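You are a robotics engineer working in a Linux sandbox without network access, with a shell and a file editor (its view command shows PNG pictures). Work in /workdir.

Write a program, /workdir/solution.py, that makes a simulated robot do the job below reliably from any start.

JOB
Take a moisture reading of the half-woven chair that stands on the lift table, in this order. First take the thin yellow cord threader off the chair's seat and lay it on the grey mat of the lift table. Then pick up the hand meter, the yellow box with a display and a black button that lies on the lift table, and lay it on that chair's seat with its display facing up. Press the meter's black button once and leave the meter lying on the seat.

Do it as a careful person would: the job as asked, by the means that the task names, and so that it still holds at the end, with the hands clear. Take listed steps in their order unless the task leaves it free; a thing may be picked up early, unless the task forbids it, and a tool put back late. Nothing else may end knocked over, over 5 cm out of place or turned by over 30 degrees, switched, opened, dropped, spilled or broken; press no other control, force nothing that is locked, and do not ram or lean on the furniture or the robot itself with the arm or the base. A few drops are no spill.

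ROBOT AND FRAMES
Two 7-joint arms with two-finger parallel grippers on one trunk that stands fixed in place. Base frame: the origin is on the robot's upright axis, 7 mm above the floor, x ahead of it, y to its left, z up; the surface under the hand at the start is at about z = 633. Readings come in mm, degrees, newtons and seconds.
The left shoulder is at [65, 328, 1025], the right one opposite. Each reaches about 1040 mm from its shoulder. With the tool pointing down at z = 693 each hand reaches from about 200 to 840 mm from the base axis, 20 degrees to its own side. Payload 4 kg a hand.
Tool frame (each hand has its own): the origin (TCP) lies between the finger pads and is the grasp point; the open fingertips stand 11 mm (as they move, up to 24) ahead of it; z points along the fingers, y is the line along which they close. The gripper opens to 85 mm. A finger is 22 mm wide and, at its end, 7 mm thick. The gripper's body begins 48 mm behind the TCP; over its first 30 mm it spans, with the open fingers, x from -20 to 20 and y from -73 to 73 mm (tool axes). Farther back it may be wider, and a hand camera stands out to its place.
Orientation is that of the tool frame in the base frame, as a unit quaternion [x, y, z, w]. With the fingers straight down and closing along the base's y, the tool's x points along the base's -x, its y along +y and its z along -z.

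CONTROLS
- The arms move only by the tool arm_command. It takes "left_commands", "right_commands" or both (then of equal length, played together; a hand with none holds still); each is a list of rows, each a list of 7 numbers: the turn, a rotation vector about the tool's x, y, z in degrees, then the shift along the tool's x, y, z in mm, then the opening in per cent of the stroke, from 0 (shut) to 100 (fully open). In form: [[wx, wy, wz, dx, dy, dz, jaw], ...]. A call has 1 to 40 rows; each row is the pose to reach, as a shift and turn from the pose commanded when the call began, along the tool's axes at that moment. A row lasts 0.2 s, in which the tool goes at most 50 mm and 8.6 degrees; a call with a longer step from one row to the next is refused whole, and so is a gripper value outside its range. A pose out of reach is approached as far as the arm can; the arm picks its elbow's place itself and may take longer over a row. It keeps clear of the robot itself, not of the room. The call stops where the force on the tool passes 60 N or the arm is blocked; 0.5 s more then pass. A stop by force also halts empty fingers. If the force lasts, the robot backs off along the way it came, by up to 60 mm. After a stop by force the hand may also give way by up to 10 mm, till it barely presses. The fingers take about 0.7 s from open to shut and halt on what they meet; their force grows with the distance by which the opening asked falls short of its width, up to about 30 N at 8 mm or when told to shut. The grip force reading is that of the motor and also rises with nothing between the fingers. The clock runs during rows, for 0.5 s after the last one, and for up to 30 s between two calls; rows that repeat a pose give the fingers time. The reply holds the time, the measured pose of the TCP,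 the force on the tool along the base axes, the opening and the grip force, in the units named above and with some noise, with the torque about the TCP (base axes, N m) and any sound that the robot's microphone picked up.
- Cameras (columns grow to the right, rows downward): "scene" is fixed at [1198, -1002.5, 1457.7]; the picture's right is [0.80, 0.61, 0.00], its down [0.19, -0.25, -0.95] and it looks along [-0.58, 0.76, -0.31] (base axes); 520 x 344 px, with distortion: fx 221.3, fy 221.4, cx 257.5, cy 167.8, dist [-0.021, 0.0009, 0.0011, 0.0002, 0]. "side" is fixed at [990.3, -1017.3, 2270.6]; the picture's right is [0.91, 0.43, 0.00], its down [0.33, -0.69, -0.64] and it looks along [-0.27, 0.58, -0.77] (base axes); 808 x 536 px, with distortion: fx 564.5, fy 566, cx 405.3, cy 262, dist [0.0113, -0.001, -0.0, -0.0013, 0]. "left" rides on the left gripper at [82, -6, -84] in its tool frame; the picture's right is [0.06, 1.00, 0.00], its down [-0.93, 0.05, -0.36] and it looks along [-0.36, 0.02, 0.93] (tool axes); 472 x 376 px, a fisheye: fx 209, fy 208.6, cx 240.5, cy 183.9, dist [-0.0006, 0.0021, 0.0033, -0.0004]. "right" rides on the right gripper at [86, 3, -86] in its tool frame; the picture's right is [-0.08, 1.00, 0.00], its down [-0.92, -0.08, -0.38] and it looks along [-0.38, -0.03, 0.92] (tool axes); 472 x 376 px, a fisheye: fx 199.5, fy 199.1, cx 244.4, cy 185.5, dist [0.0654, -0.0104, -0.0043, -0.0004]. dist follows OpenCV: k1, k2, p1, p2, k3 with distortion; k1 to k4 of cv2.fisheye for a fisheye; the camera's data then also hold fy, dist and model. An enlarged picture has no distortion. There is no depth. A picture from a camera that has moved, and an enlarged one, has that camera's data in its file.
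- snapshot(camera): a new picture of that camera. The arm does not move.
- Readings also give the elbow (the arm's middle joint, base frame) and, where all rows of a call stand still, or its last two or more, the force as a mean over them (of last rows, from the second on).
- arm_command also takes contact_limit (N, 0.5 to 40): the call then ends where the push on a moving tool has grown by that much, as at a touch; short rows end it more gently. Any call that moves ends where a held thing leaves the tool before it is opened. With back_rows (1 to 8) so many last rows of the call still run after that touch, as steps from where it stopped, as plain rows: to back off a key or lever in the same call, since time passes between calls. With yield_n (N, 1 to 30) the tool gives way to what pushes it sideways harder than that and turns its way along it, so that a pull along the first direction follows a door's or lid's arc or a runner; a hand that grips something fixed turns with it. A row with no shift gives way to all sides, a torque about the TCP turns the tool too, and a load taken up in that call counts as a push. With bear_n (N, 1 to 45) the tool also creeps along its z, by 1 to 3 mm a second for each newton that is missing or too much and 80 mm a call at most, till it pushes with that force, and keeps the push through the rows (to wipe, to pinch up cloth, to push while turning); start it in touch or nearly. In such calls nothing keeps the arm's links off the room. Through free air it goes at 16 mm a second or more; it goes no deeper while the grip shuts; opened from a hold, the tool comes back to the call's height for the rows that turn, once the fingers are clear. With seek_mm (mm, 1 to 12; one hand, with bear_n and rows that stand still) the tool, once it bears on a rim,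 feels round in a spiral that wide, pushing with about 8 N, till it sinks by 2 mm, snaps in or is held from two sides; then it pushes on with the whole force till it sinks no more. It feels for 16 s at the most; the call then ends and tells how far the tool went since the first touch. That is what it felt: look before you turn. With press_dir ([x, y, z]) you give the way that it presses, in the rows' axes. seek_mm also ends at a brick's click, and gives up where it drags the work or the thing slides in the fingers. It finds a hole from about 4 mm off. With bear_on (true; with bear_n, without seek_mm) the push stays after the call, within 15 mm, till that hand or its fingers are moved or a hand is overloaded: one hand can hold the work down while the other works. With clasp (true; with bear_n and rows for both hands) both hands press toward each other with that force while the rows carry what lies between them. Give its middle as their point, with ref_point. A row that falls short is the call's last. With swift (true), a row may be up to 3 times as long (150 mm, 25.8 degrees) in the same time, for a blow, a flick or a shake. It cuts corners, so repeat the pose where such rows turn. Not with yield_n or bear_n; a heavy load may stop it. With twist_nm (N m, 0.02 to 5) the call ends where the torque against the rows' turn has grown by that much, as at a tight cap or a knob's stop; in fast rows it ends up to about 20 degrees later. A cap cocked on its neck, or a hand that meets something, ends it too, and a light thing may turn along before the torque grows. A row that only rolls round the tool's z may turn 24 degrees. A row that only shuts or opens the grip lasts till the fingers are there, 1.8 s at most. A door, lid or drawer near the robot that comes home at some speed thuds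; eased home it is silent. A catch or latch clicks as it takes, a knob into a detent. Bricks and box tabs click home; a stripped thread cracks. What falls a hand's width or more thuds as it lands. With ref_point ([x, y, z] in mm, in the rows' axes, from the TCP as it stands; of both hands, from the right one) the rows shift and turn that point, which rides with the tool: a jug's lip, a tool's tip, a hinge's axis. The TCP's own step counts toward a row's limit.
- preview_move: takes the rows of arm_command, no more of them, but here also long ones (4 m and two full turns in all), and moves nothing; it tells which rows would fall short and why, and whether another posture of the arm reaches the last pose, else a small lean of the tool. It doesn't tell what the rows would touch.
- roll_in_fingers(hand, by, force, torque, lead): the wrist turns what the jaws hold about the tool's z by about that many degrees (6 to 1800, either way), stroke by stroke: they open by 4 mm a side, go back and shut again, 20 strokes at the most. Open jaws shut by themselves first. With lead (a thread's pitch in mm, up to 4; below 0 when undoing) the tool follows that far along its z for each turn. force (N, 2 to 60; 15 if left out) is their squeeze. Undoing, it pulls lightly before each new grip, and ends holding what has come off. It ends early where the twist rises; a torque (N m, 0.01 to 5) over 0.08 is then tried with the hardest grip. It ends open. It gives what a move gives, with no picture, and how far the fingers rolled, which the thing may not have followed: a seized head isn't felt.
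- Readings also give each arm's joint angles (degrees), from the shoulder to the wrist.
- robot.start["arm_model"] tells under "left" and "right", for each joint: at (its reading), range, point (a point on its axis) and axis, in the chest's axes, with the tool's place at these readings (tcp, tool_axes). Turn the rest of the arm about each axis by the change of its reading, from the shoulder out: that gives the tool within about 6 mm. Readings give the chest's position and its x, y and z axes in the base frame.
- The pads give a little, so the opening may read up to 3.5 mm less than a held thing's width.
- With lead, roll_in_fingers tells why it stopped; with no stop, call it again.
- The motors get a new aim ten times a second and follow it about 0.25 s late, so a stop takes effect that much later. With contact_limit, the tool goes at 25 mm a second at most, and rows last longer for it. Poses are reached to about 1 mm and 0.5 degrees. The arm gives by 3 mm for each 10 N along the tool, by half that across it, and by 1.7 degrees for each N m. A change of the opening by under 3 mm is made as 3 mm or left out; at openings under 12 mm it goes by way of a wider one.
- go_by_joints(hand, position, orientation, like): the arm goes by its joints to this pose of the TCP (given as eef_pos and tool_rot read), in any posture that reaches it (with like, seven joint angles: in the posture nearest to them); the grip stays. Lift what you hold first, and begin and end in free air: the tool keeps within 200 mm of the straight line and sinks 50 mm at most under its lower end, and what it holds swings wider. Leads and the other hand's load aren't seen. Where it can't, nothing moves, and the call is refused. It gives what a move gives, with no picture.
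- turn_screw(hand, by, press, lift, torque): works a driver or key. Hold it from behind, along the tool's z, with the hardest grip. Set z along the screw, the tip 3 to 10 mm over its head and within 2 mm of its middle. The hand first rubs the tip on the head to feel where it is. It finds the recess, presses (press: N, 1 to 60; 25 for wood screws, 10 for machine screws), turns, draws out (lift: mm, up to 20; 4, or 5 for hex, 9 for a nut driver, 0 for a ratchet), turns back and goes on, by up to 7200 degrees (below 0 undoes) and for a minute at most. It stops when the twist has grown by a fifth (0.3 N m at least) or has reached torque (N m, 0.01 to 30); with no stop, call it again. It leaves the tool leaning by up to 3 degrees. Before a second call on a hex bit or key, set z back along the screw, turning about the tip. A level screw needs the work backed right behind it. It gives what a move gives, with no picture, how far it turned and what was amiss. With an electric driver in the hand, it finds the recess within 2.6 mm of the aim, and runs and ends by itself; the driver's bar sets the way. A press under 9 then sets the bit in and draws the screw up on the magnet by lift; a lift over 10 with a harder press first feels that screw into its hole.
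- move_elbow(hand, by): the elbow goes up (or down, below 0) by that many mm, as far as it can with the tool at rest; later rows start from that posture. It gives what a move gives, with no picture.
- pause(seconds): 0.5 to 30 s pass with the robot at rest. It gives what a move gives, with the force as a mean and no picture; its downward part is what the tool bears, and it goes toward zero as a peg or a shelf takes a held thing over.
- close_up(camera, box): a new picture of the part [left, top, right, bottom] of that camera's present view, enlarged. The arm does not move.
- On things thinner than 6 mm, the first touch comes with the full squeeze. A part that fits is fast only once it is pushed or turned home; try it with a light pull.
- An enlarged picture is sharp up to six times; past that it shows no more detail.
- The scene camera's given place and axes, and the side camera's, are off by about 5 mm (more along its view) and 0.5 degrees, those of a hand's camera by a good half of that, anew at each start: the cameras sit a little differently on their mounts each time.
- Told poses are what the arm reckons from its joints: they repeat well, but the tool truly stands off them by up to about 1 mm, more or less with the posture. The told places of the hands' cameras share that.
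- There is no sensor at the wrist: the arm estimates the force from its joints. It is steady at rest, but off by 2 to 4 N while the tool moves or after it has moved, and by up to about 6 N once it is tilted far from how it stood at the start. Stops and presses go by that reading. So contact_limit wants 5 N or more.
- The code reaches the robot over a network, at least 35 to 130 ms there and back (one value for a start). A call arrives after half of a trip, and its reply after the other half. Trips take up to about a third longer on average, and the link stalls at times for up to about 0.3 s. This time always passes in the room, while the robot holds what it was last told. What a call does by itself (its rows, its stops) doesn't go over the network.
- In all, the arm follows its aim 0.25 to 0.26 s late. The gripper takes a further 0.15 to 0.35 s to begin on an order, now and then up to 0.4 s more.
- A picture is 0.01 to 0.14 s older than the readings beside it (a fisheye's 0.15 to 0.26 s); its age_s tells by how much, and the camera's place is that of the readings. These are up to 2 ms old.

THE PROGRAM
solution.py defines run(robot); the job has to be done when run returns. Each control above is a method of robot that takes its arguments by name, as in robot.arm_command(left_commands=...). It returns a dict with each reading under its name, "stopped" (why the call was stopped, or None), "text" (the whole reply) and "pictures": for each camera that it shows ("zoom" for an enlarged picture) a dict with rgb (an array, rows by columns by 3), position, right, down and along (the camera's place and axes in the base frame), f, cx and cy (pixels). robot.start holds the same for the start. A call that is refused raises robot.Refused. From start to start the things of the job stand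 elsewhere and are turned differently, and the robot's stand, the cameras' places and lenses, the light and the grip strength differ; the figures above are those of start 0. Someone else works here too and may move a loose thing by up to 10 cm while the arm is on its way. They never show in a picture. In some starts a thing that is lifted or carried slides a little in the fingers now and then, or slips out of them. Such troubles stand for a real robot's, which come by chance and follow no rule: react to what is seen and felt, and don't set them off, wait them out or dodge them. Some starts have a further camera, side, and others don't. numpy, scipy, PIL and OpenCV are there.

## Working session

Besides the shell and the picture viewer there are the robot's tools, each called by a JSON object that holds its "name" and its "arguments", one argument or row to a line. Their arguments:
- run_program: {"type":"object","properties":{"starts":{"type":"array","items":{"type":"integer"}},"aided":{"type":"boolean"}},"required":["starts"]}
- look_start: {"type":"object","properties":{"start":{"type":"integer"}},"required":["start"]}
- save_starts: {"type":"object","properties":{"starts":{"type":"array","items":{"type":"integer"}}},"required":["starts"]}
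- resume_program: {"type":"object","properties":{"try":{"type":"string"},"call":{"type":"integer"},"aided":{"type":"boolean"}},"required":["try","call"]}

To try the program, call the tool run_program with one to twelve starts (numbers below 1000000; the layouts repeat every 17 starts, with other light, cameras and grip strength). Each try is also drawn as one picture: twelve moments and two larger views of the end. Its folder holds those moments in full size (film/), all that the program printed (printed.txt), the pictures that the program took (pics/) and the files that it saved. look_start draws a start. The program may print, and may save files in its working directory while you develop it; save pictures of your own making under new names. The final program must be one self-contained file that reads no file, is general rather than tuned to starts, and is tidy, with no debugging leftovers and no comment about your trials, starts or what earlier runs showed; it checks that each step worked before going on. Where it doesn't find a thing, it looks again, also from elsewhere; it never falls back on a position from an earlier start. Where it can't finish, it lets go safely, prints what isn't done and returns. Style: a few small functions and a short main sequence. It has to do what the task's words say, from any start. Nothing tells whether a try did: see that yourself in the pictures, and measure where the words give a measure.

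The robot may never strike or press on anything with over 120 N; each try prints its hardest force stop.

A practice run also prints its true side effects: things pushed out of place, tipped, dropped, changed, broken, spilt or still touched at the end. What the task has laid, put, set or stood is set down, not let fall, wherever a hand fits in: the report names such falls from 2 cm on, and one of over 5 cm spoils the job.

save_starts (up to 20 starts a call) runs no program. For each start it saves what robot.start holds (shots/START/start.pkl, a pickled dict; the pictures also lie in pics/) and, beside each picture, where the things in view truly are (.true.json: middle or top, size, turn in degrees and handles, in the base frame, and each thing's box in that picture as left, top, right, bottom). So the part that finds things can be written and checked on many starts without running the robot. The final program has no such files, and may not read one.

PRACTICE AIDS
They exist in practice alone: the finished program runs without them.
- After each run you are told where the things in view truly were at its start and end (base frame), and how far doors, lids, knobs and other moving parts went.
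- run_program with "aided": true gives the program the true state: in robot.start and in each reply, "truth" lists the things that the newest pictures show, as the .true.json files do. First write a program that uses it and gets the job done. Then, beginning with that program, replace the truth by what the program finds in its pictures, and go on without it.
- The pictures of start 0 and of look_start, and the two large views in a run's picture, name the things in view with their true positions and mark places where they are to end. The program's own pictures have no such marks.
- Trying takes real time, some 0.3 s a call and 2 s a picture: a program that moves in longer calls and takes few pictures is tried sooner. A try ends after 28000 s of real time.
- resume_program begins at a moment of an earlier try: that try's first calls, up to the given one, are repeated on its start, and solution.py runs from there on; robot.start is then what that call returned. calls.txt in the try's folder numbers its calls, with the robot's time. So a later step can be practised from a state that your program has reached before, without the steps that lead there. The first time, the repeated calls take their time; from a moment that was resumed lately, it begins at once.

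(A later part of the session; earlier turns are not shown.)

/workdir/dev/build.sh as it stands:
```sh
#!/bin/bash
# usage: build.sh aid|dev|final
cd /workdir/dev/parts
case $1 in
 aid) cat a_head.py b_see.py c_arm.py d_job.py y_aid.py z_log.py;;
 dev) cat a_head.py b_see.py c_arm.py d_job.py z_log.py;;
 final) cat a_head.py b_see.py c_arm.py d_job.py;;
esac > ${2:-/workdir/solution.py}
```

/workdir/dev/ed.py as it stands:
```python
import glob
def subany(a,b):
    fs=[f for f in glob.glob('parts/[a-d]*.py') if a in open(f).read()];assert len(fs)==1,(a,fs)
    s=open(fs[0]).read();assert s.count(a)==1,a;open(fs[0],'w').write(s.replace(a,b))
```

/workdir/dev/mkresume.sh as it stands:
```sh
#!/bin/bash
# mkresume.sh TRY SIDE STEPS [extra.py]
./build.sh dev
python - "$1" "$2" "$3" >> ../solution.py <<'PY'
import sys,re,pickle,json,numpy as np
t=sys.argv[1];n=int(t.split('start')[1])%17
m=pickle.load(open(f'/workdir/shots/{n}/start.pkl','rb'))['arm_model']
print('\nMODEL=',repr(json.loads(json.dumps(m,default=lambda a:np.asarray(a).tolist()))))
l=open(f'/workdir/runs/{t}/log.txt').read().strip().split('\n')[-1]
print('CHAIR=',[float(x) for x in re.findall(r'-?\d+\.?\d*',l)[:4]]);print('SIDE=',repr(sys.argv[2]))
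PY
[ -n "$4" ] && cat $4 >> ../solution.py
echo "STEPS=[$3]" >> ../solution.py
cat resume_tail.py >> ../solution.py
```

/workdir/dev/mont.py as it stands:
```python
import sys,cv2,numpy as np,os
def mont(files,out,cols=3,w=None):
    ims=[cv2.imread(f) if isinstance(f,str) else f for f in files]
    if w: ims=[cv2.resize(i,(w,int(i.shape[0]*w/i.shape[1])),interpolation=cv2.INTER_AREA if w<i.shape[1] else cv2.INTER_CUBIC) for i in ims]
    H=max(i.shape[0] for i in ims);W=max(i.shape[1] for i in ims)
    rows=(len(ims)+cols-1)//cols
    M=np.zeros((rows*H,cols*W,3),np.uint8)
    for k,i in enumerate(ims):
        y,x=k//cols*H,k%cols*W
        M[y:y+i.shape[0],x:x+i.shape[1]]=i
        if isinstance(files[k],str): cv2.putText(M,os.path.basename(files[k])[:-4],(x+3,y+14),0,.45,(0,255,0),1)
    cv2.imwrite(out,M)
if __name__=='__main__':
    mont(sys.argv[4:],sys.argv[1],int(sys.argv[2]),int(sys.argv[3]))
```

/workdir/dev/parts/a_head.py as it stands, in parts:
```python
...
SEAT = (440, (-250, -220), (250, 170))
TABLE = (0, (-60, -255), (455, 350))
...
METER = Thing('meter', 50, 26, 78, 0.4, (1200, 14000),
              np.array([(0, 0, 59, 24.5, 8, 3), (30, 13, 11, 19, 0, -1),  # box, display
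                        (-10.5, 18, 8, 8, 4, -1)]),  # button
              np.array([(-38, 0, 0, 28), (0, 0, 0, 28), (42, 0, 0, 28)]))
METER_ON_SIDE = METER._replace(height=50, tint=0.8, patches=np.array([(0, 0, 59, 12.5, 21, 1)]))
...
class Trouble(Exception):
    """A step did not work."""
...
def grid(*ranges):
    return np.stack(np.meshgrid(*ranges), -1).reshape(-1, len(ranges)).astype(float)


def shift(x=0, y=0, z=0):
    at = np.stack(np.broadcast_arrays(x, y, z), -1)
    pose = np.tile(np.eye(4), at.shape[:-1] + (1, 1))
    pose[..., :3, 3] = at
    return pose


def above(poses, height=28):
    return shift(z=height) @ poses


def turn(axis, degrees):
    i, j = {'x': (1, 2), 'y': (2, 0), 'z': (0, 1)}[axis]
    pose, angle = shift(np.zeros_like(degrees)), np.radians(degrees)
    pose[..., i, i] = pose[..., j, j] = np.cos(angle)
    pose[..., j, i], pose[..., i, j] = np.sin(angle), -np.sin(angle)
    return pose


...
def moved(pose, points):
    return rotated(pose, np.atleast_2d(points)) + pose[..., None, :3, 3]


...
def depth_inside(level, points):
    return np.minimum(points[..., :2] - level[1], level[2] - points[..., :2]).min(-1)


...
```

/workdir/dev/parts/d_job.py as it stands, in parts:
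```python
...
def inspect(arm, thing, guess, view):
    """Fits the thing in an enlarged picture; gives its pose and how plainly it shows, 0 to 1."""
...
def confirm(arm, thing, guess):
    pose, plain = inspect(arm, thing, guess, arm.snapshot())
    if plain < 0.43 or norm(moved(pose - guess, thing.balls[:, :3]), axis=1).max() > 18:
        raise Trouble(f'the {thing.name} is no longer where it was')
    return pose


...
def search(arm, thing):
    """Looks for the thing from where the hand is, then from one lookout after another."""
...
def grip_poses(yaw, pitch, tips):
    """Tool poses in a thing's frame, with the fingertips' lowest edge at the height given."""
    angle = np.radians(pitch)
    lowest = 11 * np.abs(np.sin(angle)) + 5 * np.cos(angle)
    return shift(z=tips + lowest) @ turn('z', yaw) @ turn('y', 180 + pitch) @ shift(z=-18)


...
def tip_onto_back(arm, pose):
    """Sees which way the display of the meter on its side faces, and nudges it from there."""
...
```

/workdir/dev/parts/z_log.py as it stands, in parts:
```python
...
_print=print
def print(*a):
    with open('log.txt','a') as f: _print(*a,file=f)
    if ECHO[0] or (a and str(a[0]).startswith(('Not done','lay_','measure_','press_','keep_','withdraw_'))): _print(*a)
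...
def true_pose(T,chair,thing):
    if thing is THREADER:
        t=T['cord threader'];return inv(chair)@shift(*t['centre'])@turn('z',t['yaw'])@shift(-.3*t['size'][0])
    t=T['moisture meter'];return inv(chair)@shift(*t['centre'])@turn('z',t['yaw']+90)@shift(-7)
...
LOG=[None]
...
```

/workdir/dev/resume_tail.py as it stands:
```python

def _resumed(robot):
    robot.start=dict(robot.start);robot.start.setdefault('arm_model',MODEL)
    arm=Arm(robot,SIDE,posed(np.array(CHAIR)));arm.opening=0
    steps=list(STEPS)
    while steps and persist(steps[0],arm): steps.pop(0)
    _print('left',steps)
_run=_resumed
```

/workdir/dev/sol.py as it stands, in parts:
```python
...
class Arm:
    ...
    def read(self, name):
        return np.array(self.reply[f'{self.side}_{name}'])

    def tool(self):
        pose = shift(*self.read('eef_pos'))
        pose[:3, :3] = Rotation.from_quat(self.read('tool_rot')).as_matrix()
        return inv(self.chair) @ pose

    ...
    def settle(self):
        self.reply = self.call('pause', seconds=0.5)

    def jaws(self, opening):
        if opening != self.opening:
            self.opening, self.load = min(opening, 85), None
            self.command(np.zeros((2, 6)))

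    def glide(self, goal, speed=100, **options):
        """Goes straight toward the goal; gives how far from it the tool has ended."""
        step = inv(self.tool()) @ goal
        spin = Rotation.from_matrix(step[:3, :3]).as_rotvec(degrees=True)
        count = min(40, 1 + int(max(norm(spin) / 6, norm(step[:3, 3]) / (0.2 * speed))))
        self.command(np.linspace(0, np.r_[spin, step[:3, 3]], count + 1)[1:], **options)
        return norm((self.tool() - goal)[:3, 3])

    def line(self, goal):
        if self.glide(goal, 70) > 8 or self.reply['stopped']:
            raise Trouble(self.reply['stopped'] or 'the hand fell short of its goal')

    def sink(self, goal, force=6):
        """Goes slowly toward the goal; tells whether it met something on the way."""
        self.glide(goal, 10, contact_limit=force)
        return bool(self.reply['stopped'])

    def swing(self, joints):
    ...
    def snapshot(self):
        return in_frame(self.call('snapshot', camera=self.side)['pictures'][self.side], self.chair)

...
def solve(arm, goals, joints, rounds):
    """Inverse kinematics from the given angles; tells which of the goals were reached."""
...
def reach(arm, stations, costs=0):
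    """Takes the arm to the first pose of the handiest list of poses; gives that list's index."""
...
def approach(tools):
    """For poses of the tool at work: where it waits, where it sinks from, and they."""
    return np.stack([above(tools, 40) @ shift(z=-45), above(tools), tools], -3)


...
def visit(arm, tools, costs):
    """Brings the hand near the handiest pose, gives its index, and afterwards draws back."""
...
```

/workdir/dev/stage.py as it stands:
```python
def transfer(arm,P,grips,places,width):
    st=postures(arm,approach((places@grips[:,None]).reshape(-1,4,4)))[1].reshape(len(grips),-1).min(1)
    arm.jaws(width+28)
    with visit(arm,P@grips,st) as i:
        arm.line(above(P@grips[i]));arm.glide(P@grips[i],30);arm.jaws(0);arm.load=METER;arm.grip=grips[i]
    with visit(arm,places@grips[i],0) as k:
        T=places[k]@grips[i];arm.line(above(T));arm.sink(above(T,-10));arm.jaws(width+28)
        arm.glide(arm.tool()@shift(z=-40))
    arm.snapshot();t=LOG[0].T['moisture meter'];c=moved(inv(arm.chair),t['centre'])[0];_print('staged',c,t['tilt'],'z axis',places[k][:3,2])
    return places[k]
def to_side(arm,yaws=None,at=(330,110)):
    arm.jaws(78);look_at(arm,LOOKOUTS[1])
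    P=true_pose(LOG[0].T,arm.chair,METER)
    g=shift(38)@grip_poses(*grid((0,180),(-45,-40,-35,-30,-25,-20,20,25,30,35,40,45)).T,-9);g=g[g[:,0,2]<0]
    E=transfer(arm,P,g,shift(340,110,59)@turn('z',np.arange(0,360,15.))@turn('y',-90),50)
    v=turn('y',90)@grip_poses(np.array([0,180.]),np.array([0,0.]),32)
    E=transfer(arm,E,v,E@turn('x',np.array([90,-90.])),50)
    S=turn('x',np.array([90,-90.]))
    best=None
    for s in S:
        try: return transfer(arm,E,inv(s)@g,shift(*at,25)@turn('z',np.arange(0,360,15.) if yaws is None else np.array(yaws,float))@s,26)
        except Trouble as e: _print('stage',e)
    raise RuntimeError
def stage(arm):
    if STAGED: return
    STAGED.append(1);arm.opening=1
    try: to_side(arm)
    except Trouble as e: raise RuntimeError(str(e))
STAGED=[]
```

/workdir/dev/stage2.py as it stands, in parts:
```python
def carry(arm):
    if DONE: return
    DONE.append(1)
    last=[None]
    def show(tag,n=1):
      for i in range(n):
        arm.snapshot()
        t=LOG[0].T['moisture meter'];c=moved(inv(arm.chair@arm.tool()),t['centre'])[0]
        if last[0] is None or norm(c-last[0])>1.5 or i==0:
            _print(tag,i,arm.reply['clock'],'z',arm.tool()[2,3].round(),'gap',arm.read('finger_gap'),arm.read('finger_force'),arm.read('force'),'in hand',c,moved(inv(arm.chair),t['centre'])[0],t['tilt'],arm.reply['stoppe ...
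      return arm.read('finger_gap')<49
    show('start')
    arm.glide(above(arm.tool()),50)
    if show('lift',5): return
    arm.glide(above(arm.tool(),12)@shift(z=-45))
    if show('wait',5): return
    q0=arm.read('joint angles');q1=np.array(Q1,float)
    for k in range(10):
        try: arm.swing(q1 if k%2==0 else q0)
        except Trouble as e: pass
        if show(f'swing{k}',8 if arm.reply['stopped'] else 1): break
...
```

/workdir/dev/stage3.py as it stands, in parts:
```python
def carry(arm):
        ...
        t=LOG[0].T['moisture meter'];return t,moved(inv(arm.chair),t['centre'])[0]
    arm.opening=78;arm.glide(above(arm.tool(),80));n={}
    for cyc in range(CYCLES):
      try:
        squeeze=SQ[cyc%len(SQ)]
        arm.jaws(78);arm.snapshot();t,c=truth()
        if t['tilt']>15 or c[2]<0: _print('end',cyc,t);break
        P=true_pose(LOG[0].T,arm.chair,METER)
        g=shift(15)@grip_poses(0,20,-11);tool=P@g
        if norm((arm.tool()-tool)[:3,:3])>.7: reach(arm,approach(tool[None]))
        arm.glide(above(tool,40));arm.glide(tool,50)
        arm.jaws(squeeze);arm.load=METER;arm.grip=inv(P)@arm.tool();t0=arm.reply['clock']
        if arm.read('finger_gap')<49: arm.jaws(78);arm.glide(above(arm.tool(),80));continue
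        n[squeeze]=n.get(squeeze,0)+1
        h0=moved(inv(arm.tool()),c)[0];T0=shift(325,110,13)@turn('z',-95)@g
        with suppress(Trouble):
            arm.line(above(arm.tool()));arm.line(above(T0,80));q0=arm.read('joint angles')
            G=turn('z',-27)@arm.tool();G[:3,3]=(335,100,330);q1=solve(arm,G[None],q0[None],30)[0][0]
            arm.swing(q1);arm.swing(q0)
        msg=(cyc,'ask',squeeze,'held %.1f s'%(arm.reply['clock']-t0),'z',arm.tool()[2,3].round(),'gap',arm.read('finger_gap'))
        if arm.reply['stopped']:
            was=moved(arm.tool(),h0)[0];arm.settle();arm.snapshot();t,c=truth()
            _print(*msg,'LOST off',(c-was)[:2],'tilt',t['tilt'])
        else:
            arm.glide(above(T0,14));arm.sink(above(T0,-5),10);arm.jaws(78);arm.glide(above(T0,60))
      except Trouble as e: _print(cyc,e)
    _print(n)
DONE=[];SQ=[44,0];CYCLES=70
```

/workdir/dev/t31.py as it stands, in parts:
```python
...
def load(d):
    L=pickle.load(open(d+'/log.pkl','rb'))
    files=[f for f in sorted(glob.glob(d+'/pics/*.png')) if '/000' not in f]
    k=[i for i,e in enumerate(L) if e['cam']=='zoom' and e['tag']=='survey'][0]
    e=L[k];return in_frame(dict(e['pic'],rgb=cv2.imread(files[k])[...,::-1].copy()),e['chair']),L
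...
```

{"name": "resume_program", "arguments": {
  "try": "041_start27544",
  "call": 65,
  "aided": true
}}

```text
start 27544: the program ran to its end; ended at 461 s after 547 calls; force stops 0; side effects: meter tipped; meter on the floor; meter was dropped, not set down; picture: runs/042_start27544/film.png
truly, at the start (base frame, mm): cord threader middle [828.0, -177.0, 1092.0], turned -122.0 degrees; lift table mat top [622.0, -88.0, 644.0], turned -135.0 degrees; moisture meter middle [551.0, -455.0, 657.0], turned -133.0 degrees; half-woven chair middle [693.0, -142.0, 1039.0], turned -133.0 degrees; moisture meter read button middle [539.0, -443.0, 675.0], slid to -0.0 (shut 0.0, open 4.0); dark tie cord middle [393.0, -317.0, 798.0]
truly, at the end (base frame, mm): cord threader middle [482.0, -303.0, 651.0], turned -43.0 degrees; lift table mat top [622.0, -88.0, 644.0], turned -135.0 degrees; moisture meter middle [361.0, -893.0, 24.0], turned 8.0 degrees; half-woven chair middle [693.0, -142.0, 1039.0], turned -133.0 degrees; moisture meter read button middle [358.0, -874.0, 9.0], slid to 1.2 (shut 0.0, open 4.0); dark tie cord middle [393.0, -317.0, 798.0]; awl middle [451.0, -366.0, 657.0], turned 19.0 degrees; packing wedge middle [530.0, -255.0, 653.0], turned 110.0 degrees; pliers middle [408.0, -280.0, 650.0], turned -113.0 degrees; blue pliers handle middle [339.0, -277.0, 650.0], turned to 62.0 degrees (shut 0.0, open 110.0); air stapler trigger middle [707.0, -528.0, 654.0], slid to -0.0 (shut 0.0, open 6.0); air stapler middle [674.0, -554.0, 656.0], turned -135.0 degrees; lift table platform middle [725.0, -185.0, 617.0], slid to -0.0 (shut -200.0, open 120.0); black strap end middle [232.0, -241.0, 536.0]
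truly, parts that move: moisture meter read button slides from 0 (shut) to 4 (open) mm: -0 at the start, -0 to 1.2 on the way, 1.2 at the end; air stapler trigger slides from 0 (shut) to 6 (open) mm: -0 at the start, -0 to -0 on the way, -0 at the end; blue pliers handle turns from 0 (shut) to 110 (open) degrees: 62 at the start, 62 to 62 on the way, 62 at the end; lift table platform slides from -200 (shut) to 120 (open) mm: -0 at the start, -0 to -0 on the way, -0 at the end; lift table pump pedal turns from 0 (shut) to 30 (open) degrees: -0 at the start, -0 to -0 on the way, -0 at the end; lift table outer arms turns from -30 (shut) to 25 (open) degrees: -0 at the start, -0 to -0 on the way, -0 at the end
lay_meter_on_seat: the meter is not to be seen
lay_meter_on_seat: the meter is not to be seen
lay_meter_on_seat: the meter is not to be seen
lay_meter_on_seat: the meter is not to be seen
lay_meter_on_seat: the meter is not to be seen
lay_meter_on_seat: the meter is not to be seen
left [<function lay_meter_on_seat at 0x7f36779d7b00>]
```

```bash
cd /workdir/dev; python - <<'EOF'
s=open('stage3.py').read()
s=s.replace("g=shift(15)@grip_poses(0,20,-11)","g=shift(ALONG)@grip_poses(180,20,-10)").replace("T0=shift(325,110,13)@turn('z',-95)@g","T0=shift(325,110,13)@turn('z',89)@g")
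s=s.replace("arm.line(above(arm.tool()));arm.line(above(T0,80))","arm.line(above(T0,60))").replace("(335,100,330)","(335,130,280)")
s=s.replace("SQ=[44,0];CYCLES=70","SQ=[47];CYCLES=60;ALONG=38")
s=s.replace("""        else:
            arm.glide(above(T0,14))""","""        else:
            arm.glide(above(T0,30))""")
open('stage4.py','w').write(s)
EOF
./mkresume.sh 028_start27544 right "carry" stage4.py
```

```text
(no output)
```

{"name": "resume_program", "arguments": {
  "try": "041_start27544",
  "call": 61,
  "aided": true
}}

```text
start 27544: the program ran to its end; ended at 689 s after 396 calls; force stops 0; side effects: meter tipped; meter was dropped, not set down; moisture meter was let fall 4 cm into its place; picture: runs/043_start27544/film.png
truly, at the start (base frame, mm): cord threader middle [828.0, -177.0, 1092.0], turned -122.0 degrees; lift table mat top [622.0, -88.0, 644.0], turned -135.0 degrees; moisture meter middle [551.0, -455.0, 657.0], turned -133.0 degrees; half-woven chair middle [693.0, -142.0, 1039.0], turned -133.0 degrees; moisture meter read button middle [539.0, -443.0, 675.0], slid to -0.0 (shut 0.0, open 4.0); dark tie cord middle [393.0, -317.0, 798.0]
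truly, at the end (base frame, mm): cord threader middle [482.0, -303.0, 651.0], turned -43.0 degrees; lift table mat top [622.0, -88.0, 644.0], turned -135.0 degrees; moisture meter middle [639.0, -471.0, 666.0], turned -26.0 degrees; half-woven chair middle [693.0, -142.0, 1039.0], turned -133.0 degrees; moisture meter read button middle [651.0, -457.0, 650.0], slid to 0.9 (shut 0.0, open 4.0); air stapler middle [674.0, -553.0, 656.0], turned -136.0 degrees; air stapler trigger middle [707.0, -527.0, 654.0], slid to -0.0 (shut 0.0, open 6.0); dark tie cord middle [393.0, -317.0, 798.0]; awl middle [451.0, -366.0, 657.0], turned 19.0 degrees; packing wedge middle [530.0, -255.0, 653.0], turned 110.0 degrees; pliers middle [408.0, -280.0, 650.0], turned -113.0 degrees; blue pliers handle middle [339.0, -277.0, 650.0], turned to 62.0 degrees (shut 0.0, open 110.0); lift table platform middle [725.0, -185.0, 617.0], slid to -0.0 (shut -200.0, open 120.0)
truly, parts that move: moisture meter read button slides from 0 (shut) to 4 (open) mm: -0 at the start, -0 to 0.9 on the way, 0.9 at the end; air stapler trigger slides from 0 (shut) to 6 (open) mm: -0 at the start, -0 to -0 on the way, -0 at the end; blue pliers handle turns from 0 (shut) to 110 (open) degrees: 62 at the start, 62 to 62 on the way, 62 at the end; lift table platform slides from -200 (shut) to 120 (open) mm: -0 at the start, -0 to -0 on the way, -0 at the end; lift table pump pedal turns from 0 (shut) to 30 (open) degrees: -0 at the start, -0 to -0 on the way, -0 at the end; lift table outer arms turns from -30 (shut) to 25 (open) degrees: -0 at the start, -0 to -0 on the way, -0 at the end; lift table inner arms turns from -60 (shut) to 50 (open) degrees: -0 at the start, -0 to -0 on the way, -0 at the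 end
0 ask 47 held 3.9 s z 280.0 gap 46.4 LOST off [-13.4 -10.9] tilt 0
1 ask 47 held 1.8 s z 89.0 gap 46.8 LOST off [ 0.9 -1.5] tilt 0
3 ask 47 held 1.5 s z 88.0 gap 46.4 LOST off [7.8 1.2] tilt 0
5 ask 47 held 1.5 s z 88.0 gap 46.8 LOST off [0.9 2.3] tilt 0
8 ask 47 held 1.7 s z 88.0 gap 46.8 LOST off [ 4.9 -2.8] tilt 0
15 ask 47 held 3.5 s z 199.0 gap 46.4 LOST off [-4.3 19.8] tilt 0
16 ask 47 held 1.6 s z 88.0 gap 46.4 LOST off [-1. 17.] tilt 0
18 ask 47 held 3.6 s z 206.0 gap 46.8 LOST off [1.2 6.6] tilt 0
21 ask 47 held 2.2 s z 89.0 gap 46.4 LOST off [-7.5  6.7] tilt 0
22 ask 47 held 3.8 s z 253.0 gap 47.2 LOST off [-19.8  24.9] tilt 0
23 ask 47 held 6.7 s z 90.0 gap 46.8 LOST off [-3.  -8.7] tilt 0
27 ask 47 held 1.4 s z 80.0 gap 46.4 LOST off [-0.1  1.7] tilt 0
29 ask 47 held 1.2 s z 77.0 gap 46.4 LOST off [1.3 1.4] tilt 0
32 ask 47 held 1.7 s z 88.0 gap 46.4 LOST off [-1.5  5.2] tilt 0
33 ask 47 held 3.4 s z 249.0 gap 46.8 LOST off [39.3 -9.7] tilt 0
38 ask 47 held 3.2 s z 196.0 gap 46.8 LOST off [-50.   52.8] tilt 161
end 39 {'name': 'moisture meter', 'centre': [639.0, -471.0, 666.0], 'size': [50.0, 134.0, 26.0], 'yaw': -26.0, 'tilt': 161, 'foot_top_z': [643.0, 688.0]}
{47: 39}
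left []
```

```bash
cd /workdir/dev; sed -i 's/SQ=\[47\]/SQ=[0]/' stage4.py; ./mkresume.sh 028_start27544 right "carry" stage4.py
```

```text
(no output)
```

{"name": "resume_program", "arguments": {
  "try": "041_start27544",
  "call": 61,
  "aided": true
}}

```text
start 27544: the program ran to its end; ended at 182 s after 56 calls; force stops 0; side effects: meter tipped; picture: runs/044_start27544/film.png
truly, at the start (base frame, mm): cord threader middle [828.0, -177.0, 1092.0], turned -122.0 degrees; lift table mat top [622.0, -88.0, 644.0], turned -135.0 degrees; moisture meter middle [551.0, -455.0, 657.0], turned -133.0 degrees; half-woven chair middle [693.0, -142.0, 1039.0], turned -133.0 degrees; moisture meter read button middle [539.0, -443.0, 675.0], slid to -0.0 (shut 0.0, open 4.0); dark tie cord middle [393.0, -317.0, 798.0]
truly, at the end (base frame, mm): cord threader middle [482.0, -303.0, 651.0], turned -43.0 degrees; lift table mat top [622.0, -88.0, 644.0], turned -135.0 degrees; moisture meter middle [557.0, -460.0, 669.0], turned 0.0 degrees; half-woven chair middle [693.0, -142.0, 1039.0], turned -133.0 degrees; moisture meter read button middle [575.0, -444.0, 669.0], slid to -0.0 (shut 0.0, open 4.0); dark tie cord middle [393.0, -317.0, 798.0]; air stapler middle [674.0, -553.0, 656.0], turned -136.0 degrees; air stapler trigger middle [707.0, -527.0, 654.0], slid to -0.0 (shut 0.0, open 6.0); awl middle [451.0, -366.0, 657.0], turned 19.0 degrees; packing wedge middle [530.0, -255.0, 653.0], turned 110.0 degrees; pliers middle [408.0, -280.0, 650.0], turned -113.0 degrees; blue pliers handle middle [339.0, -277.0, 650.0], turned to 62.0 degrees (shut 0.0, open 110.0); lift table platform middle [725.0, -185.0, 617.0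], slid to -0.0 (shut -200.0, open 120.0)
truly, parts that move: moisture meter read button slides from 0 (shut) to 4 (open) mm: -0 at the start, -0 to -0 on the way, -0 at the end; air stapler trigger slides from 0 (shut) to 6 (open) mm: -0 at the start, -0 to -0 on the way, -0 at the end; blue pliers handle turns from 0 (shut) to 110 (open) degrees: 62 at the start, 62 to 62 on the way, 62 at the end; lift table platform slides from -200 (shut) to 120 (open) mm: -0 at the start, -0 to -0 on the way, -0 at the end; lift table pump pedal turns from 0 (shut) to 30 (open) degrees: -0 at the start, -0 to -0 on the way, -0 at the end; lift table outer arms turns from -30 (shut) to 25 (open) degrees: -0 at the start, -0 to -0 on the way, -0 at the end; lift table inner arms turns from -60 (shut) to 50 (open) degrees: -0 at the start, -0 to -0 on the way, -0 at the end
0 ask 0 held 1.7 s z 89.0 gap 16.4 LOST off [ 0.8 12. ] tilt 0
4 ask 0 held 3.8 s z 273.0 gap 5.2 LOST off [1.8 3. ] tilt 90
end 5 {'name': 'moisture meter', 'centre': [557.0, -460.0, 669.0], 'size': [50.0, 134.0, 26.0], 'yaw': 0.0, 'tilt': 90, 'foot_top_z': [644.0, 694.0]}
{0: 5}
left []
```

```bash
cd /workdir/dev; sed -i 's/SQ=\[0\];CYCLES=60;ALONG=38/SQ=[45];CYCLES=70;ALONG=0/; s/arm.glide(above(T0,30))/SL.append(((moved(inv(arm.tool()),truth()[1])[0]-h0)[2].round(),truth()[0]["tilt"])) if arm.glide(above(T0,25))<99 else 0/; s/    _print(n)/    _print(n,np.int32(SL).T)/; s/^DONE=\[\]/SL=[];DONE=[]/' stage4.py; ./mkresume.sh 028_start27544 right "carry" stage4.py
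```

```text
(no output)
```

{"name": "resume_program", "arguments": {
  "try": "041_start27544",
  "call": 61,
  "aided": true
}}

```text
start 27544: the program ran to its end; ended at 188 s after 59 calls; force stops 0; side effects: meter tipped; meter was dropped, not set down; moisture meter was let fall 9 cm into its place; picture: runs/045_start27544/film.png
truly, at the start (base frame, mm): cord threader middle [828.0, -177.0, 1092.0], turned -122.0 degrees; lift table mat top [622.0, -88.0, 644.0], turned -135.0 degrees; moisture meter middle [551.0, -455.0, 657.0], turned -133.0 degrees; half-woven chair middle [693.0, -142.0, 1039.0], turned -133.0 degrees; moisture meter read button middle [539.0, -443.0, 675.0], slid to -0.0 (shut 0.0, open 4.0); dark tie cord middle [393.0, -317.0, 798.0]
truly, at the end (base frame, mm): cord threader middle [482.0, -303.0, 651.0], turned -43.0 degrees; lift table mat top [622.0, -88.0, 644.0], turned -135.0 degrees; moisture meter middle [547.0, -519.0, 669.0], turned 45.0 degrees; half-woven chair middle [693.0, -142.0, 1039.0], turned -133.0 degrees; moisture meter read button middle [522.0, -521.0, 669.0], slid to -0.0 (shut 0.0, open 4.0); air stapler middle [674.0, -553.0, 656.0], turned -136.0 degrees; air stapler trigger middle [707.0, -527.0, 654.0], slid to -0.0 (shut 0.0, open 6.0); awl middle [451.0, -366.0, 657.0], turned 19.0 degrees; dark tie cord middle [393.0, -317.0, 798.0]; packing wedge middle [530.0, -255.0, 653.0], turned 110.0 degrees; pliers middle [408.0, -280.0, 650.0], turned -113.0 degrees; blue pliers handle middle [339.0, -277.0, 650.0], turned to 62.0 degrees (shut 0.0, open 110.0); lift table platform middle [725.0, -185.0, 617.0], slid to -0.0 (shut -200.0, open 120.0)
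truly, parts that move: moisture meter read button slides from 0 (shut) to 4 (open) mm: -0 at the start, -0 to -0 on the way, -0 at the end; air stapler trigger slides from 0 (shut) to 6 (open) mm: -0 at the start, -0 to -0 on the way, -0 at the end; blue pliers handle turns from 0 (shut) to 110 (open) degrees: 62 at the start, 62 to 62 on the way, 62 at the end; lift table platform slides from -200 (shut) to 120 (open) mm: -0 at the start, -0 to -0 on the way, -0 at the end; lift table pump pedal turns from 0 (shut) to 30 (open) degrees: -0 at the start, -0 to -0 on the way, -0 at the end; lift table outer arms turns from -30 (shut) to 25 (open) degrees: -0 at the start, -0 to -0 on the way, -0 at the end
4 ask 45 held 3.1 s z 175.0 gap 45.2 LOST off [35.1 -4. ] tilt 90
end 5 {'name': 'moisture meter', 'centre': [547.0, -519.0, 669.0], 'size': [50.0, 134.0, 26.0], 'yaw': 45.0, 'tilt': 90, 'foot_top_z': [644.0, 694.0]}
{45: 5} [[6 3 1 0]
 [1 0 0 0]]
left []
```

```bash
cd /workdir/dev; cat > stage4.py <<'EOF'
def carry(arm):
    if DONE: return
    DONE.append(1)
    def truth():
        t=LOG[0].T['moisture meter'];return t,moved(inv(arm.chair),t['centre'])[0]
    arm.opening=78;arm.glide(above(arm.tool(),80));n={}
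    for cyc in range(CYCLES):
      try:
        squeeze,along=key=SQ[cyc%len(SQ)]
        arm.jaws(78);arm.snapshot();t,c=truth()
        if 60<t['tilt']<120 and c[2]>0:
            _print('side at',c,'call',LOG[0].n);tip_onto_back(arm,search(arm,METER_ON_SIDE));arm.snapshot();t,c=truth();_print('  ->',c,t['tilt'])
            if 60<t['tilt']<120: continue
        if t['tilt']>25 or c[2]<0: _print('end',cyc,c,t['tilt']);break
        P=true_pose(LOG[0].T,arm.chair,METER)
        g=shift(along)@grip_poses(180,20,-10);tool=P@g
        if norm((arm.tool()-tool)[:3,:3])>.5: reach(arm,approach(tool[None]))
        arm.glide(above(tool,40));arm.glide(tool,50)
        arm.jaws(squeeze);arm.load=METER;arm.grip=inv(P)@arm.tool();t0=arm.reply['clock']
        if arm.read('finger_gap')<49: arm.jaws(78);arm.glide(above(arm.tool(),80));continue
        h0=moved(inv(arm.tool()),c)[0];T0=shift(325,105,13)@turn('z',89)@g
        with suppress(Trouble):
            q0=solve(arm,above(T0,50)[None],arm.read('joint angles')[None],30)[0][0]
            G=turn('z',-20)@T0;G[:3,3]=(330,120,300);q1=solve(arm,G[None],q0[None],30)[0][0]
            arm.glide(above(arm.tool(),100),200)
            if not arm.reply['stopped']: arm.swing(q1);arm.swing(q0)
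        if arm.reply['stopped']:
            z=arm.tool()[2,3];was=moved(arm.tool(),h0)[0];arm.settle();arm.snapshot();t,c=truth()
            n.setdefault(key,[]).append('%d:%d%s'%(z,norm((c-was)[:2]),'T%d'%t['tilt']*(t['tilt']>25)))
        else:
            arm.glide(above(T0,20));arm.sink(above(T0,-5),12);arm.jaws(78);arm.glide(above(T0,60))
      except Trouble as e: _print(cyc,e)
    for k in n: _print(k,*n[k])
DONE=[];SQ=[(46,15),(46,30),(46,-30)];CYCLES=90
EOF
./mkresume.sh 028_start27544 right "carry" stage4.py
```

```text
(no output)
```

{"name": "resume_program", "arguments": {
  "try": "041_start27544",
  "call": 61,
  "aided": true
}}

```text
start 27544: the program ran to its end; ended at 448 s after 221 calls; force stops 0; side effects: meter tipped; meter on the floor; picture: runs/046_start27544/film.png
truly, at the start (base frame, mm): cord threader middle [828.0, -177.0, 1092.0], turned -122.0 degrees; lift table mat top [622.0, -88.0, 644.0], turned -135.0 degrees; moisture meter middle [551.0, -455.0, 657.0], turned -133.0 degrees; half-woven chair middle [693.0, -142.0, 1039.0], turned -133.0 degrees; moisture meter read button middle [539.0, -443.0, 675.0], slid to -0.0 (shut 0.0, open 4.0); dark tie cord middle [393.0, -317.0, 798.0]
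truly, at the end (base frame, mm): cord threader middle [482.0, -303.0, 651.0], turned -43.0 degrees; lift table mat top [622.0, -88.0, 644.0], turned -135.0 degrees; moisture meter middle [195.0, -902.0, 24.0], turned -83.0 degrees; half-woven chair middle [693.0, -142.0, 1039.0], turned -133.0 degrees; moisture meter read button middle [213.0, -900.0, 9.0], slid to 1.3 (shut 0.0, open 4.0); awl middle [451.0, -366.0, 657.0], turned 19.0 degrees; dark tie cord middle [393.0, -317.0, 798.0]; air stapler middle [674.0, -553.0, 656.0], turned -136.0 degrees; air stapler trigger middle [707.0, -527.0, 654.0], slid to -0.0 (shut 0.0, open 6.0); packing wedge middle [530.0, -255.0, 653.0], turned 110.0 degrees; pliers middle [408.0, -280.0, 650.0], turned -113.0 degrees; blue pliers handle middle [339.0, -277.0, 650.0], turned to 62.0 degrees (shut 0.0, open 110.0); lift table platform middle [725.0, -185.0, 617.0], slid to -0.0 (shut -200.0, open 120.0); black strap end middle [232.0, -241.0, 536.0]
truly, parts that move: moisture meter read button slides from 0 (shut) to 4 (open) mm: -0 at the start, -0 to 1.3 on the way, 1.3 at the end; air stapler trigger slides from 0 (shut) to 6 (open) mm: -0 at the start, -0 to -0 on the way, -0 at the end; blue pliers handle turns from 0 (shut) to 110 (open) degrees: 62 at the start, 62 to 62 on the way, 62 at the end; lift table platform slides from -200 (shut) to 120 (open) mm: -0 at the start, -0 to -0 on the way, -0 at the end; lift table pump pedal turns from 0 (shut) to 30 (open) degrees: -0 at the start, -0 to -0 on the way, -0 at the end; lift table outer arms turns from -30 (shut) to 25 (open) degrees: -0 at the start, -0 to -0 on the way, -0 at the end; lift table inner arms turns from -60 (shut) to 50 (open) degrees: -0 at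 the start, -0 to -0 on the way, -0 at the end
side at [287.3 145.5  25.3] call 124
  -> [317.  131.8  25.3] 90
side at [317.  131.8  25.3] call 139
  -> [340.5 120.6  25.3] 90
side at [340.5 120.6  25.3] call 154
  -> [364.6 108.7  25.3] 90
side at [364.6 108.7  25.3] call 171
  -> [386.   98.3  25.3] 90
side at [386.   98.3  25.3] call 188
  -> [417.2  86.   22.3] 84
side at [417.2  86.   22.3] call 205
  -> [ 896.7  140.1 -619.7] 173
end 17 [ 896.7  140.1 -619.7] 173
(46, 15) 129:24 128:4
(46, -30) 129:1 129:43T90
(46, 30) 256:9
left []
```

```bash
cd /workdir/dev; python - <<'EOF'
from ed import subany
subany("METER_ON_SIDE = METER._replace(height=50, tint=0.8, patches=np.array([(0, 0, 59, 12.5, 21, 1)]))",
"""METER_ON_SIDE = METER._replace(height=50, tint=0.8, patches=np.array([(0, 0, 59, 12.5, 21, 1)]),
                               balls=np.zeros((3, 4)))""")
subany("""    yaw, pitch = grid((-90, 90), range(-20, 21, 10)).T
    tools = grip_poses(yaw, pitch, 2)
    beside = pose @ shift(y=42) @ tools
    with visit(arm, beside, (pitch / 15) ** 2) as index:
        arm.line(above(beside[index]))
        if arm.sink(beside[index]):
            raise Trouble('the fingers met something beside the meter')
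        arm.sink(pose @ shift(y=-5) @ tools[index])
""","""    if depth_inside(SEAT if pose[2, 3] > SEAT[0] else TABLE, moved(pose, (0, -70, 0))) < 0:
        raise Trouble('the meter stands too near an edge to be tipped over')
    yaw, pitch = grid((-90, 90), range(-20, 21, 10)).T
    tools = shift(y=36) @ grip_poses(yaw, pitch, -7)
    with visit(arm, pose @ tools, (pitch / 15) ** 2) as index:
        pose[:3, 3] = confirm(arm, METER_ON_SIDE, pose)[:3, 3]
        arm.line(above(pose @ tools[index]))
        if arm.sink(pose @ tools[index]):
            raise Trouble('the fingers met something beside the meter')
        arm.sink(pose @ shift(0, -45, 26) @ tools[index])  # the face rises as it tips
""")
# bounded squeeze
subany("'name width height opening tint areas patches balls'","'name width height opening closing tint areas patches balls'")
subany("22, 14, 62, 0.4,","22, 14, 62, 0, 0.4,")
subany("50, 26, 78, 0.4,","50, 26, 78, 44, 0.4,")
subany("self.read('finger_gap') > 2","self.read('finger_gap') > self.opening + 2")
subany("""        arm.jaws(0)
        arm.load, arm.grip""","""        arm.jaws(thing.closing)
        arm.load, arm.grip""")
EOF
grep -n "finger_gap" parts/[a-d]*.py; grep -h "gap=" ../runs/0[12]*/log.txt | grep go_by | grep -o "gap=[45][0-9]\.[0-9]" | sort | uniq -c | tr '\n' ' '; python - <<'EOF'
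import glob,json,collections
c=collections.Counter()
for f in glob.glob('/workdir/shots/*/pics/*.true.json'):
    d=json.load(open(f))
    for t in (d if isinstance(d,list) else d.get('things',[])):
        if t['name']=='moisture meter': c[tuple(t['size'])]+=1
print(c)
EOF
```

```text
parts/c_arm.py:48:        return self.load is not None and self.read('finger_gap') > self.opening + 2
parts/d_job.py:112:        if arm.reply['stopped'] or arm.read('finger_gap') < thing.width / 2:
      7 gap=49.5      21 gap=49.6      30 gap=49.7      63 gap=49.9     214 gap=50.0      13 gap=50.1       3 gap=50.2      66 gap=50.3      66 gap=50.4       9 gap=50.5      54 gap=50.7      12 gap=50.8      31 gap=50.9 Counter({(50.0, 134.0, 26.0): 228})
```

```bash
cd /workdir/dev; grep -m1 -B3 "fit meter" ../runs/028_start28568/log.txt | cut -c1-120; python - <<'EOF'
s=open('stage.py').read()
s=s.replace("arm.jaws(0);","arm.jaws(width-8);").replace("shift(38)","shift(34)")
s=s[:s.index("def stage(arm)")]+'''
def stage(arm):
    if STAGED: return
    STAGED.append(1);arm.opening=1
    for yaws in YAWS:
      try:
        to_side(arm,yaws);_print('call',LOG[0].n)
        try: tip_onto_back(arm,search(arm,METER_ON_SIDE))
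        except Trouble as e: _print('TIP',e)
        arm.snapshot();t=LOG[0].T['moisture meter'];_print('  ->',moved(inv(arm.chair),t['centre'])[0],t['tilt'])
        if t['tilt']>20: return
        P=true_pose(LOG[0].T,arm.chair,METER)
        transfer(arm,P,shift(10)@grip_poses(np.array([0,180.]),np.array([10,10.]),-9),(shift(335,110,13)@turn('z',89))[None],50)
      except Trouble as e: _print('STAGE',e);return
STAGED=[];YAWS=[None]*2
'''
open('stage.py','w').write(s)
EOF
./mkresume.sh 028_start28568 right "stage" stage.py
```

```text
   fit cord threader zoom [255.  -68.8   7.   39.9] 1.02 [86 75] err 
48 t=75.5 cpu=0.1 pause p=[302.2 -28.2  90.5] z=[-61. -55. -57.] gap=42.4 F=[-2.6  0.4 -0.7] q=[ 105 -102  102  102   49
49 t=76.9 cpu=0.0 arm_c p=[302.1 -28.1  90.5] z=[-61. -55. -57.] gap=78.3 F=[-3.2  0.3 -0.5] q=[ 106 -102  102  101   49
   fit meter view [269.7 -79.4  13.  214.4] 0.98 [22 10 23] err 
```

{"name": "resume_program", "arguments": {
  "try": "028_start28568",
  "call": 49,
  "aided": true
}}

```text
start 28568: the program ran to its end; ended at 199 s after 72 calls; force stops 0; side effects: meter tipped; picture: runs/047_start28568/film.png
truly, at the start (base frame, mm): cord threader middle [810.0, -146.0, 1084.0], turned -120.0 degrees; lift table mat top [600.0, -63.0, 635.0], turned -134.0 degrees; moisture meter middle [562.0, -442.0, 648.0], turned -134.0 degrees; half-woven chair middle [673.0, -115.0, 1030.0], turned -131.0 degrees; moisture meter read button middle [550.0, -430.0, 666.0], slid to -0.0 (shut 0.0, open 4.0); dark tie cord middle [380.0, -300.0, 789.0]
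truly, at the end (base frame, mm): cord threader middle [452.0, -291.0, 643.0], turned -92.0 degrees; lift table mat top [600.0, -63.0, 635.0], turned -134.0 degrees; moisture meter middle [537.0, -440.0, 660.0], turned -10.0 degrees; half-woven chair middle [673.0, -115.0, 1030.0], turned -131.0 degrees; moisture meter read button middle [559.0, -427.0, 660.0], slid to -0.0 (shut 0.0, open 4.0); air stapler trigger middle [700.0, -500.0, 646.0], slid to -0.0 (shut 0.0, open 6.0); air stapler middle [668.0, -527.0, 648.0], turned -134.0 degrees; awl middle [443.0, -366.0, 649.0], turned 7.0 degrees; packing wedge middle [514.0, -234.0, 644.0], turned 111.0 degrees; dark tie cord middle [380.0, -300.0, 789.0]; pliers middle [393.0, -262.0, 641.0], turned -112.0 degrees; blue pliers handle middle [324.0, -262.0, 641.0], turned to 62.0 degrees (shut 0.0, open 110.0); lift table platform middle [707.0, -157.0, 609.0], slid to -0.0 (shut -200.0, open 120.0)
truly, parts that move: moisture meter read button slides from 0 (shut) to 4 (open) mm: -0 at the start, -0 to -0 on the way, -0 at the end; blue pliers handle turns from 0 (shut) to 110 (open) degrees: 62 at the start, 62 to 62 on the way, 62 at the end; air stapler trigger slides from 0 (shut) to 6 (open) mm: -0 at the start, -0 to -0 on the way, -0 at the end; lift table platform slides from -200 (shut) to 120 (open) mm: -0 at the start, -0 to -0 on the way, -0 at the end; lift table outer arms turns from -30 (shut) to 25 (open) degrees: -0 at the start, -0 to -0 on the way, -0 at the end; lift table inner arms turns from -60 (shut) to 50 (open) degrees: -0 at the start, -0 to -0 on the way, -0 at the end; lift table pump pedal turns from 0 (shut) to 30 (open) degrees: -0 at the start, -0 to -0 on the way, -0 at the end
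staged [340.3 110.1  67.1] 90 z axis [0.9 0.5 0. ]
staged [339.6 110.9  67.1] 90 z axis [ 0.5 -0.9  0. ]
stage the arm has no clear way there
staged [336.3 114.6  25.1] 90 z axis [-0.5  0.9  0. ]
call 57
TIP the meter is no longer where it was
  -> [336.3 114.6  25.1] 90
left []
```

```bash
cd /workdir; tail -16 runs/047_start28568/log.txt | cut -c1-170; python dev/mont.py tmp/m.png 4 330 $(ls runs/047_start28568/pics/*.png | tail -4)
```

```text
   true meter [342.3 118.3  25.1] in hand [15.   0.1 30.2]
55 t=182.2 cpu=0.0 arm_c p=[387.9 143.7  73.7] z=[-50. -29. -82.] gap=54.0 F=[-0.8  0.5  1.1] q=[105 -93 100  85  57  69  77]  
56 t=183.4 cpu=0.0 arm_c p=[391.1 145.  118.6] z=[-50. -28. -82.] gap=54.0 F=[-0.6  0.4  0.8] q=[105 -89  97  86  54  71  76]  
58 t=185.0 cpu=0.0 arm_c p=[391.6 145.1 118.5] z=[-50. -29. -82.] gap=77.9 F=[-0.9  0.6  1.4] q=[105 -89  97  86  54  72  76]  
   fit meter view [323.7 107.2  25.   30.2] 1.01 [77] err [-18.5 -11.   -0.1 178.7]
   fit meter zoom [ 322.5  107.    25.  -149.8] 1.04 [84] err [-19.7 -11.3  -0.1  -1.3]
61 t=188.2 cpu=0.7 go_by p=[380.9 144.3 145.1] z=[-23. -42. -88.] gap=77.9 F=[-2.6  0.1  1.4] q=[120 -78 108  72  44  84  45] 2.0 
62 t=190.5 cpu=0.0 go_by p=[362.1 159.8 164.2] z=[-13. -50. -86.] gap=77.9 F=[-1.9 -0.2  0.7] q=[133 -72 127  56  29  92  17] 3.0 
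63 t=192.1 cpu=0.0 go_by p=[331.9 168.8 184.7] z=[  3. -50. -87.] gap=77.9 F=[-2.5 -0.1  2.1] q=[148 -70 145  42  20 101  -1] 5.0 
   fit meter zoom [328.7 110.6  22.1  30.2] 1.02 [64 67 30] err [-13.6  -7.7  -3.  178.7]
66 t=194.5 cpu=0.7 go_by p=[320.6 171.9 164.7] z=[ 11. -30. -95.] gap=77.9 F=[-0.3 -0.2  1.6] q=[148 -64 144  57  28  85 -10] 2.0 
67 t=196.1 cpu=0.0 go_by p=[321.2 157.2 143.4] z=[  2. -18. -98.] gap=77.9 F=[-0.7  1.3 -0.1] q=[143 -60 141  75  31  67 -22] 2.0 
68 t=197.8 cpu=0.0 go_by p=[304.2 137.9 126.1] z=[   0.   -0. -100.] gap=77.9 F=[-1.2  0.5  0.8] q=[145 -55 142  90  41  50 -30] 2.0 
   fit meter zoom [ 332.2  110.6   25.  -148.5] 1.07 [45] err [-10.   -7.6  -0.1  -0. ]
71 t=198.7 cpu=0.1 arm_c p=[304.6 137.9 125.8] z=[   0.    1. -100.] gap=77.9 F=[-1.   0.7  1.5] q=[145 -54 142  91  41  49 -30]  
chair [ 674.  -112.2  634.9] -131.5 ([673.0, -115.0], 635.0, -131.0)
```

View /workdir/tmp/m.png

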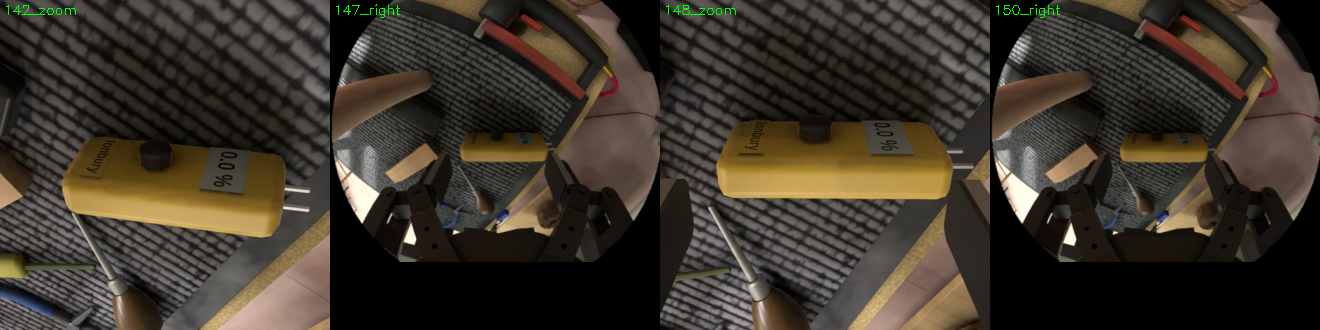

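```bash
cd /workdir/dev; python - <<'EOF'
from ed import subany
subany("""(0, 0, 59, 12.5, 21, 1)]),
                               balls=np.zeros((3, 4)))""","(0, 0, 59, 12.5, 21, 1)]))")
subany("pose[:3, 3] = confirm(arm, METER_ON_SIDE, pose)[:3, 3]","pose[:3, 3] = inspect(arm, METER_ON_SIDE, pose, arm.snapshot())[0][:3, 3]")
s=open('stage.py').read()
s=s[:s.index("def stage(arm)")]+'''
def stage(arm):
    if STAGED: return
    STAGED.append(1);arm.opening=1
    S=shift(330.3,111.1,25)@turn('z',30)@turn('x',-90)
    for k,yaw in enumerate(YAWS):
      try:
        if k: S=to_side(arm)
        if yaw:
            up=turn('x',90*np.sign(S[2,1]))
            g=inv(up)@shift(22)@grip_poses(*grid((0,180),(-10,0,10)).T,0)
            S=transfer(arm,S,g,(shift(320,110,25)@turn('z',yaw)@shift(*-S[:3,3])@S)[None],26)
        try: tip_onto_back(arm,search(arm,METER_ON_SIDE))
        except Trouble as e: _print('TIP',e)
        arm.snapshot();t=LOG[0].T['moisture meter'];_print('  ->',moved(inv(arm.chair),t['centre'])[0],t['tilt'])
        if t['tilt']>20: return
        P=true_pose(LOG[0].T,arm.chair,METER)
        transfer(arm,P,shift(10)@grip_poses(np.array([0,180.]),np.array([10,10.]),-9),(shift(335,110,13)@turn('z',89))[None],50)
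      except Trouble as e: _print('STAGE',e);return
STAGED=[];YAWS=[0,60,180,240,120]
'''
s=s.replace("_print('staged',c,t['tilt'],'z axis',places[k][:3,2])","width<30 and _print('staged',c,t['tilt'],'faces',places[k][:2,2])").replace("except Trouble as e: _print('stage',e)","except Trouble as e: pass")
open('stage.py','w').write(s)
EOF
./mkresume.sh 028_start28568 right "stage" stage.py
```

```text
(no output)
```

{"name": "resume_program", "arguments": {
  "try": "047_start28568",
  "call": 105,
  "aided": true
}}

```text
start 28568: the program ran to its end; ended at 212 s after 19 calls; force stops 0; side effects: meter tipped; picture: runs/048_start28568/film.png
truly, at the start (base frame, mm): cord threader middle [810.0, -146.0, 1084.0], turned -120.0 degrees; lift table mat top [600.0, -63.0, 635.0], turned -134.0 degrees; moisture meter middle [562.0, -442.0, 648.0], turned -134.0 degrees; half-woven chair middle [673.0, -115.0, 1030.0], turned -131.0 degrees; moisture meter read button middle [550.0, -430.0, 666.0], slid to -0.0 (shut 0.0, open 4.0); dark tie cord middle [380.0, -300.0, 789.0]
truly, at the end (base frame, mm): cord threader middle [452.0, -291.0, 643.0], turned -92.0 degrees; lift table mat top [600.0, -63.0, 635.0], turned -134.0 degrees; moisture meter middle [509.0, -433.0, 660.0], turned -14.0 degrees; half-woven chair middle [673.0, -115.0, 1030.0], turned -131.0 degrees; moisture meter read button middle [530.0, -420.0, 660.0], slid to -0.0 (shut 0.0, open 4.0); air stapler trigger middle [700.0, -500.0, 646.0], slid to -0.0 (shut 0.0, open 6.0); air stapler middle [668.0, -527.0, 648.0], turned -134.0 degrees; awl middle [443.0, -366.0, 649.0], turned 7.0 degrees; packing wedge middle [514.0, -234.0, 644.0], turned 111.0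 degrees; dark tie cord middle [380.0, -300.0, 789.0]; pliers middle [393.0, -262.0, 641.0], turned -112.0 degrees; blue pliers handle middle [324.0, -262.0, 641.0], turned to 62.0 degrees (shut 0.0, open 110.0); lift table platform middle [707.0, -157.0, 609.0], slid to -0.0 (shut -200.0, open 120.0)
truly, parts that move: moisture meter read button slides from 0 (shut) to 4 (open) mm: -0 at the start, -0 to -0 on the way, -0 at the end; blue pliers handle turns from 0 (shut) to 110 (open) degrees: 62 at the start, 62 to 62 on the way, 62 at the end; air stapler trigger slides from 0 (shut) to 6 (open) mm: -0 at the start, -0 to -0 on the way, -0 at the end; lift table platform slides from -200 (shut) to 120 (open) mm: -0 at the start, -0 to -0 on the way, -0 at the end; lift table outer arms turns from -30 (shut) to 25 (open) degrees: -0 at the start, -0 to -0 on the way, -0 at the end; lift table inner arms turns from -60 (shut) to 50 (open) degrees: -0 at the start, -0 to -0 on the way, -0 at the end
  -> [349.6  89.   25.1] 90
left []
```

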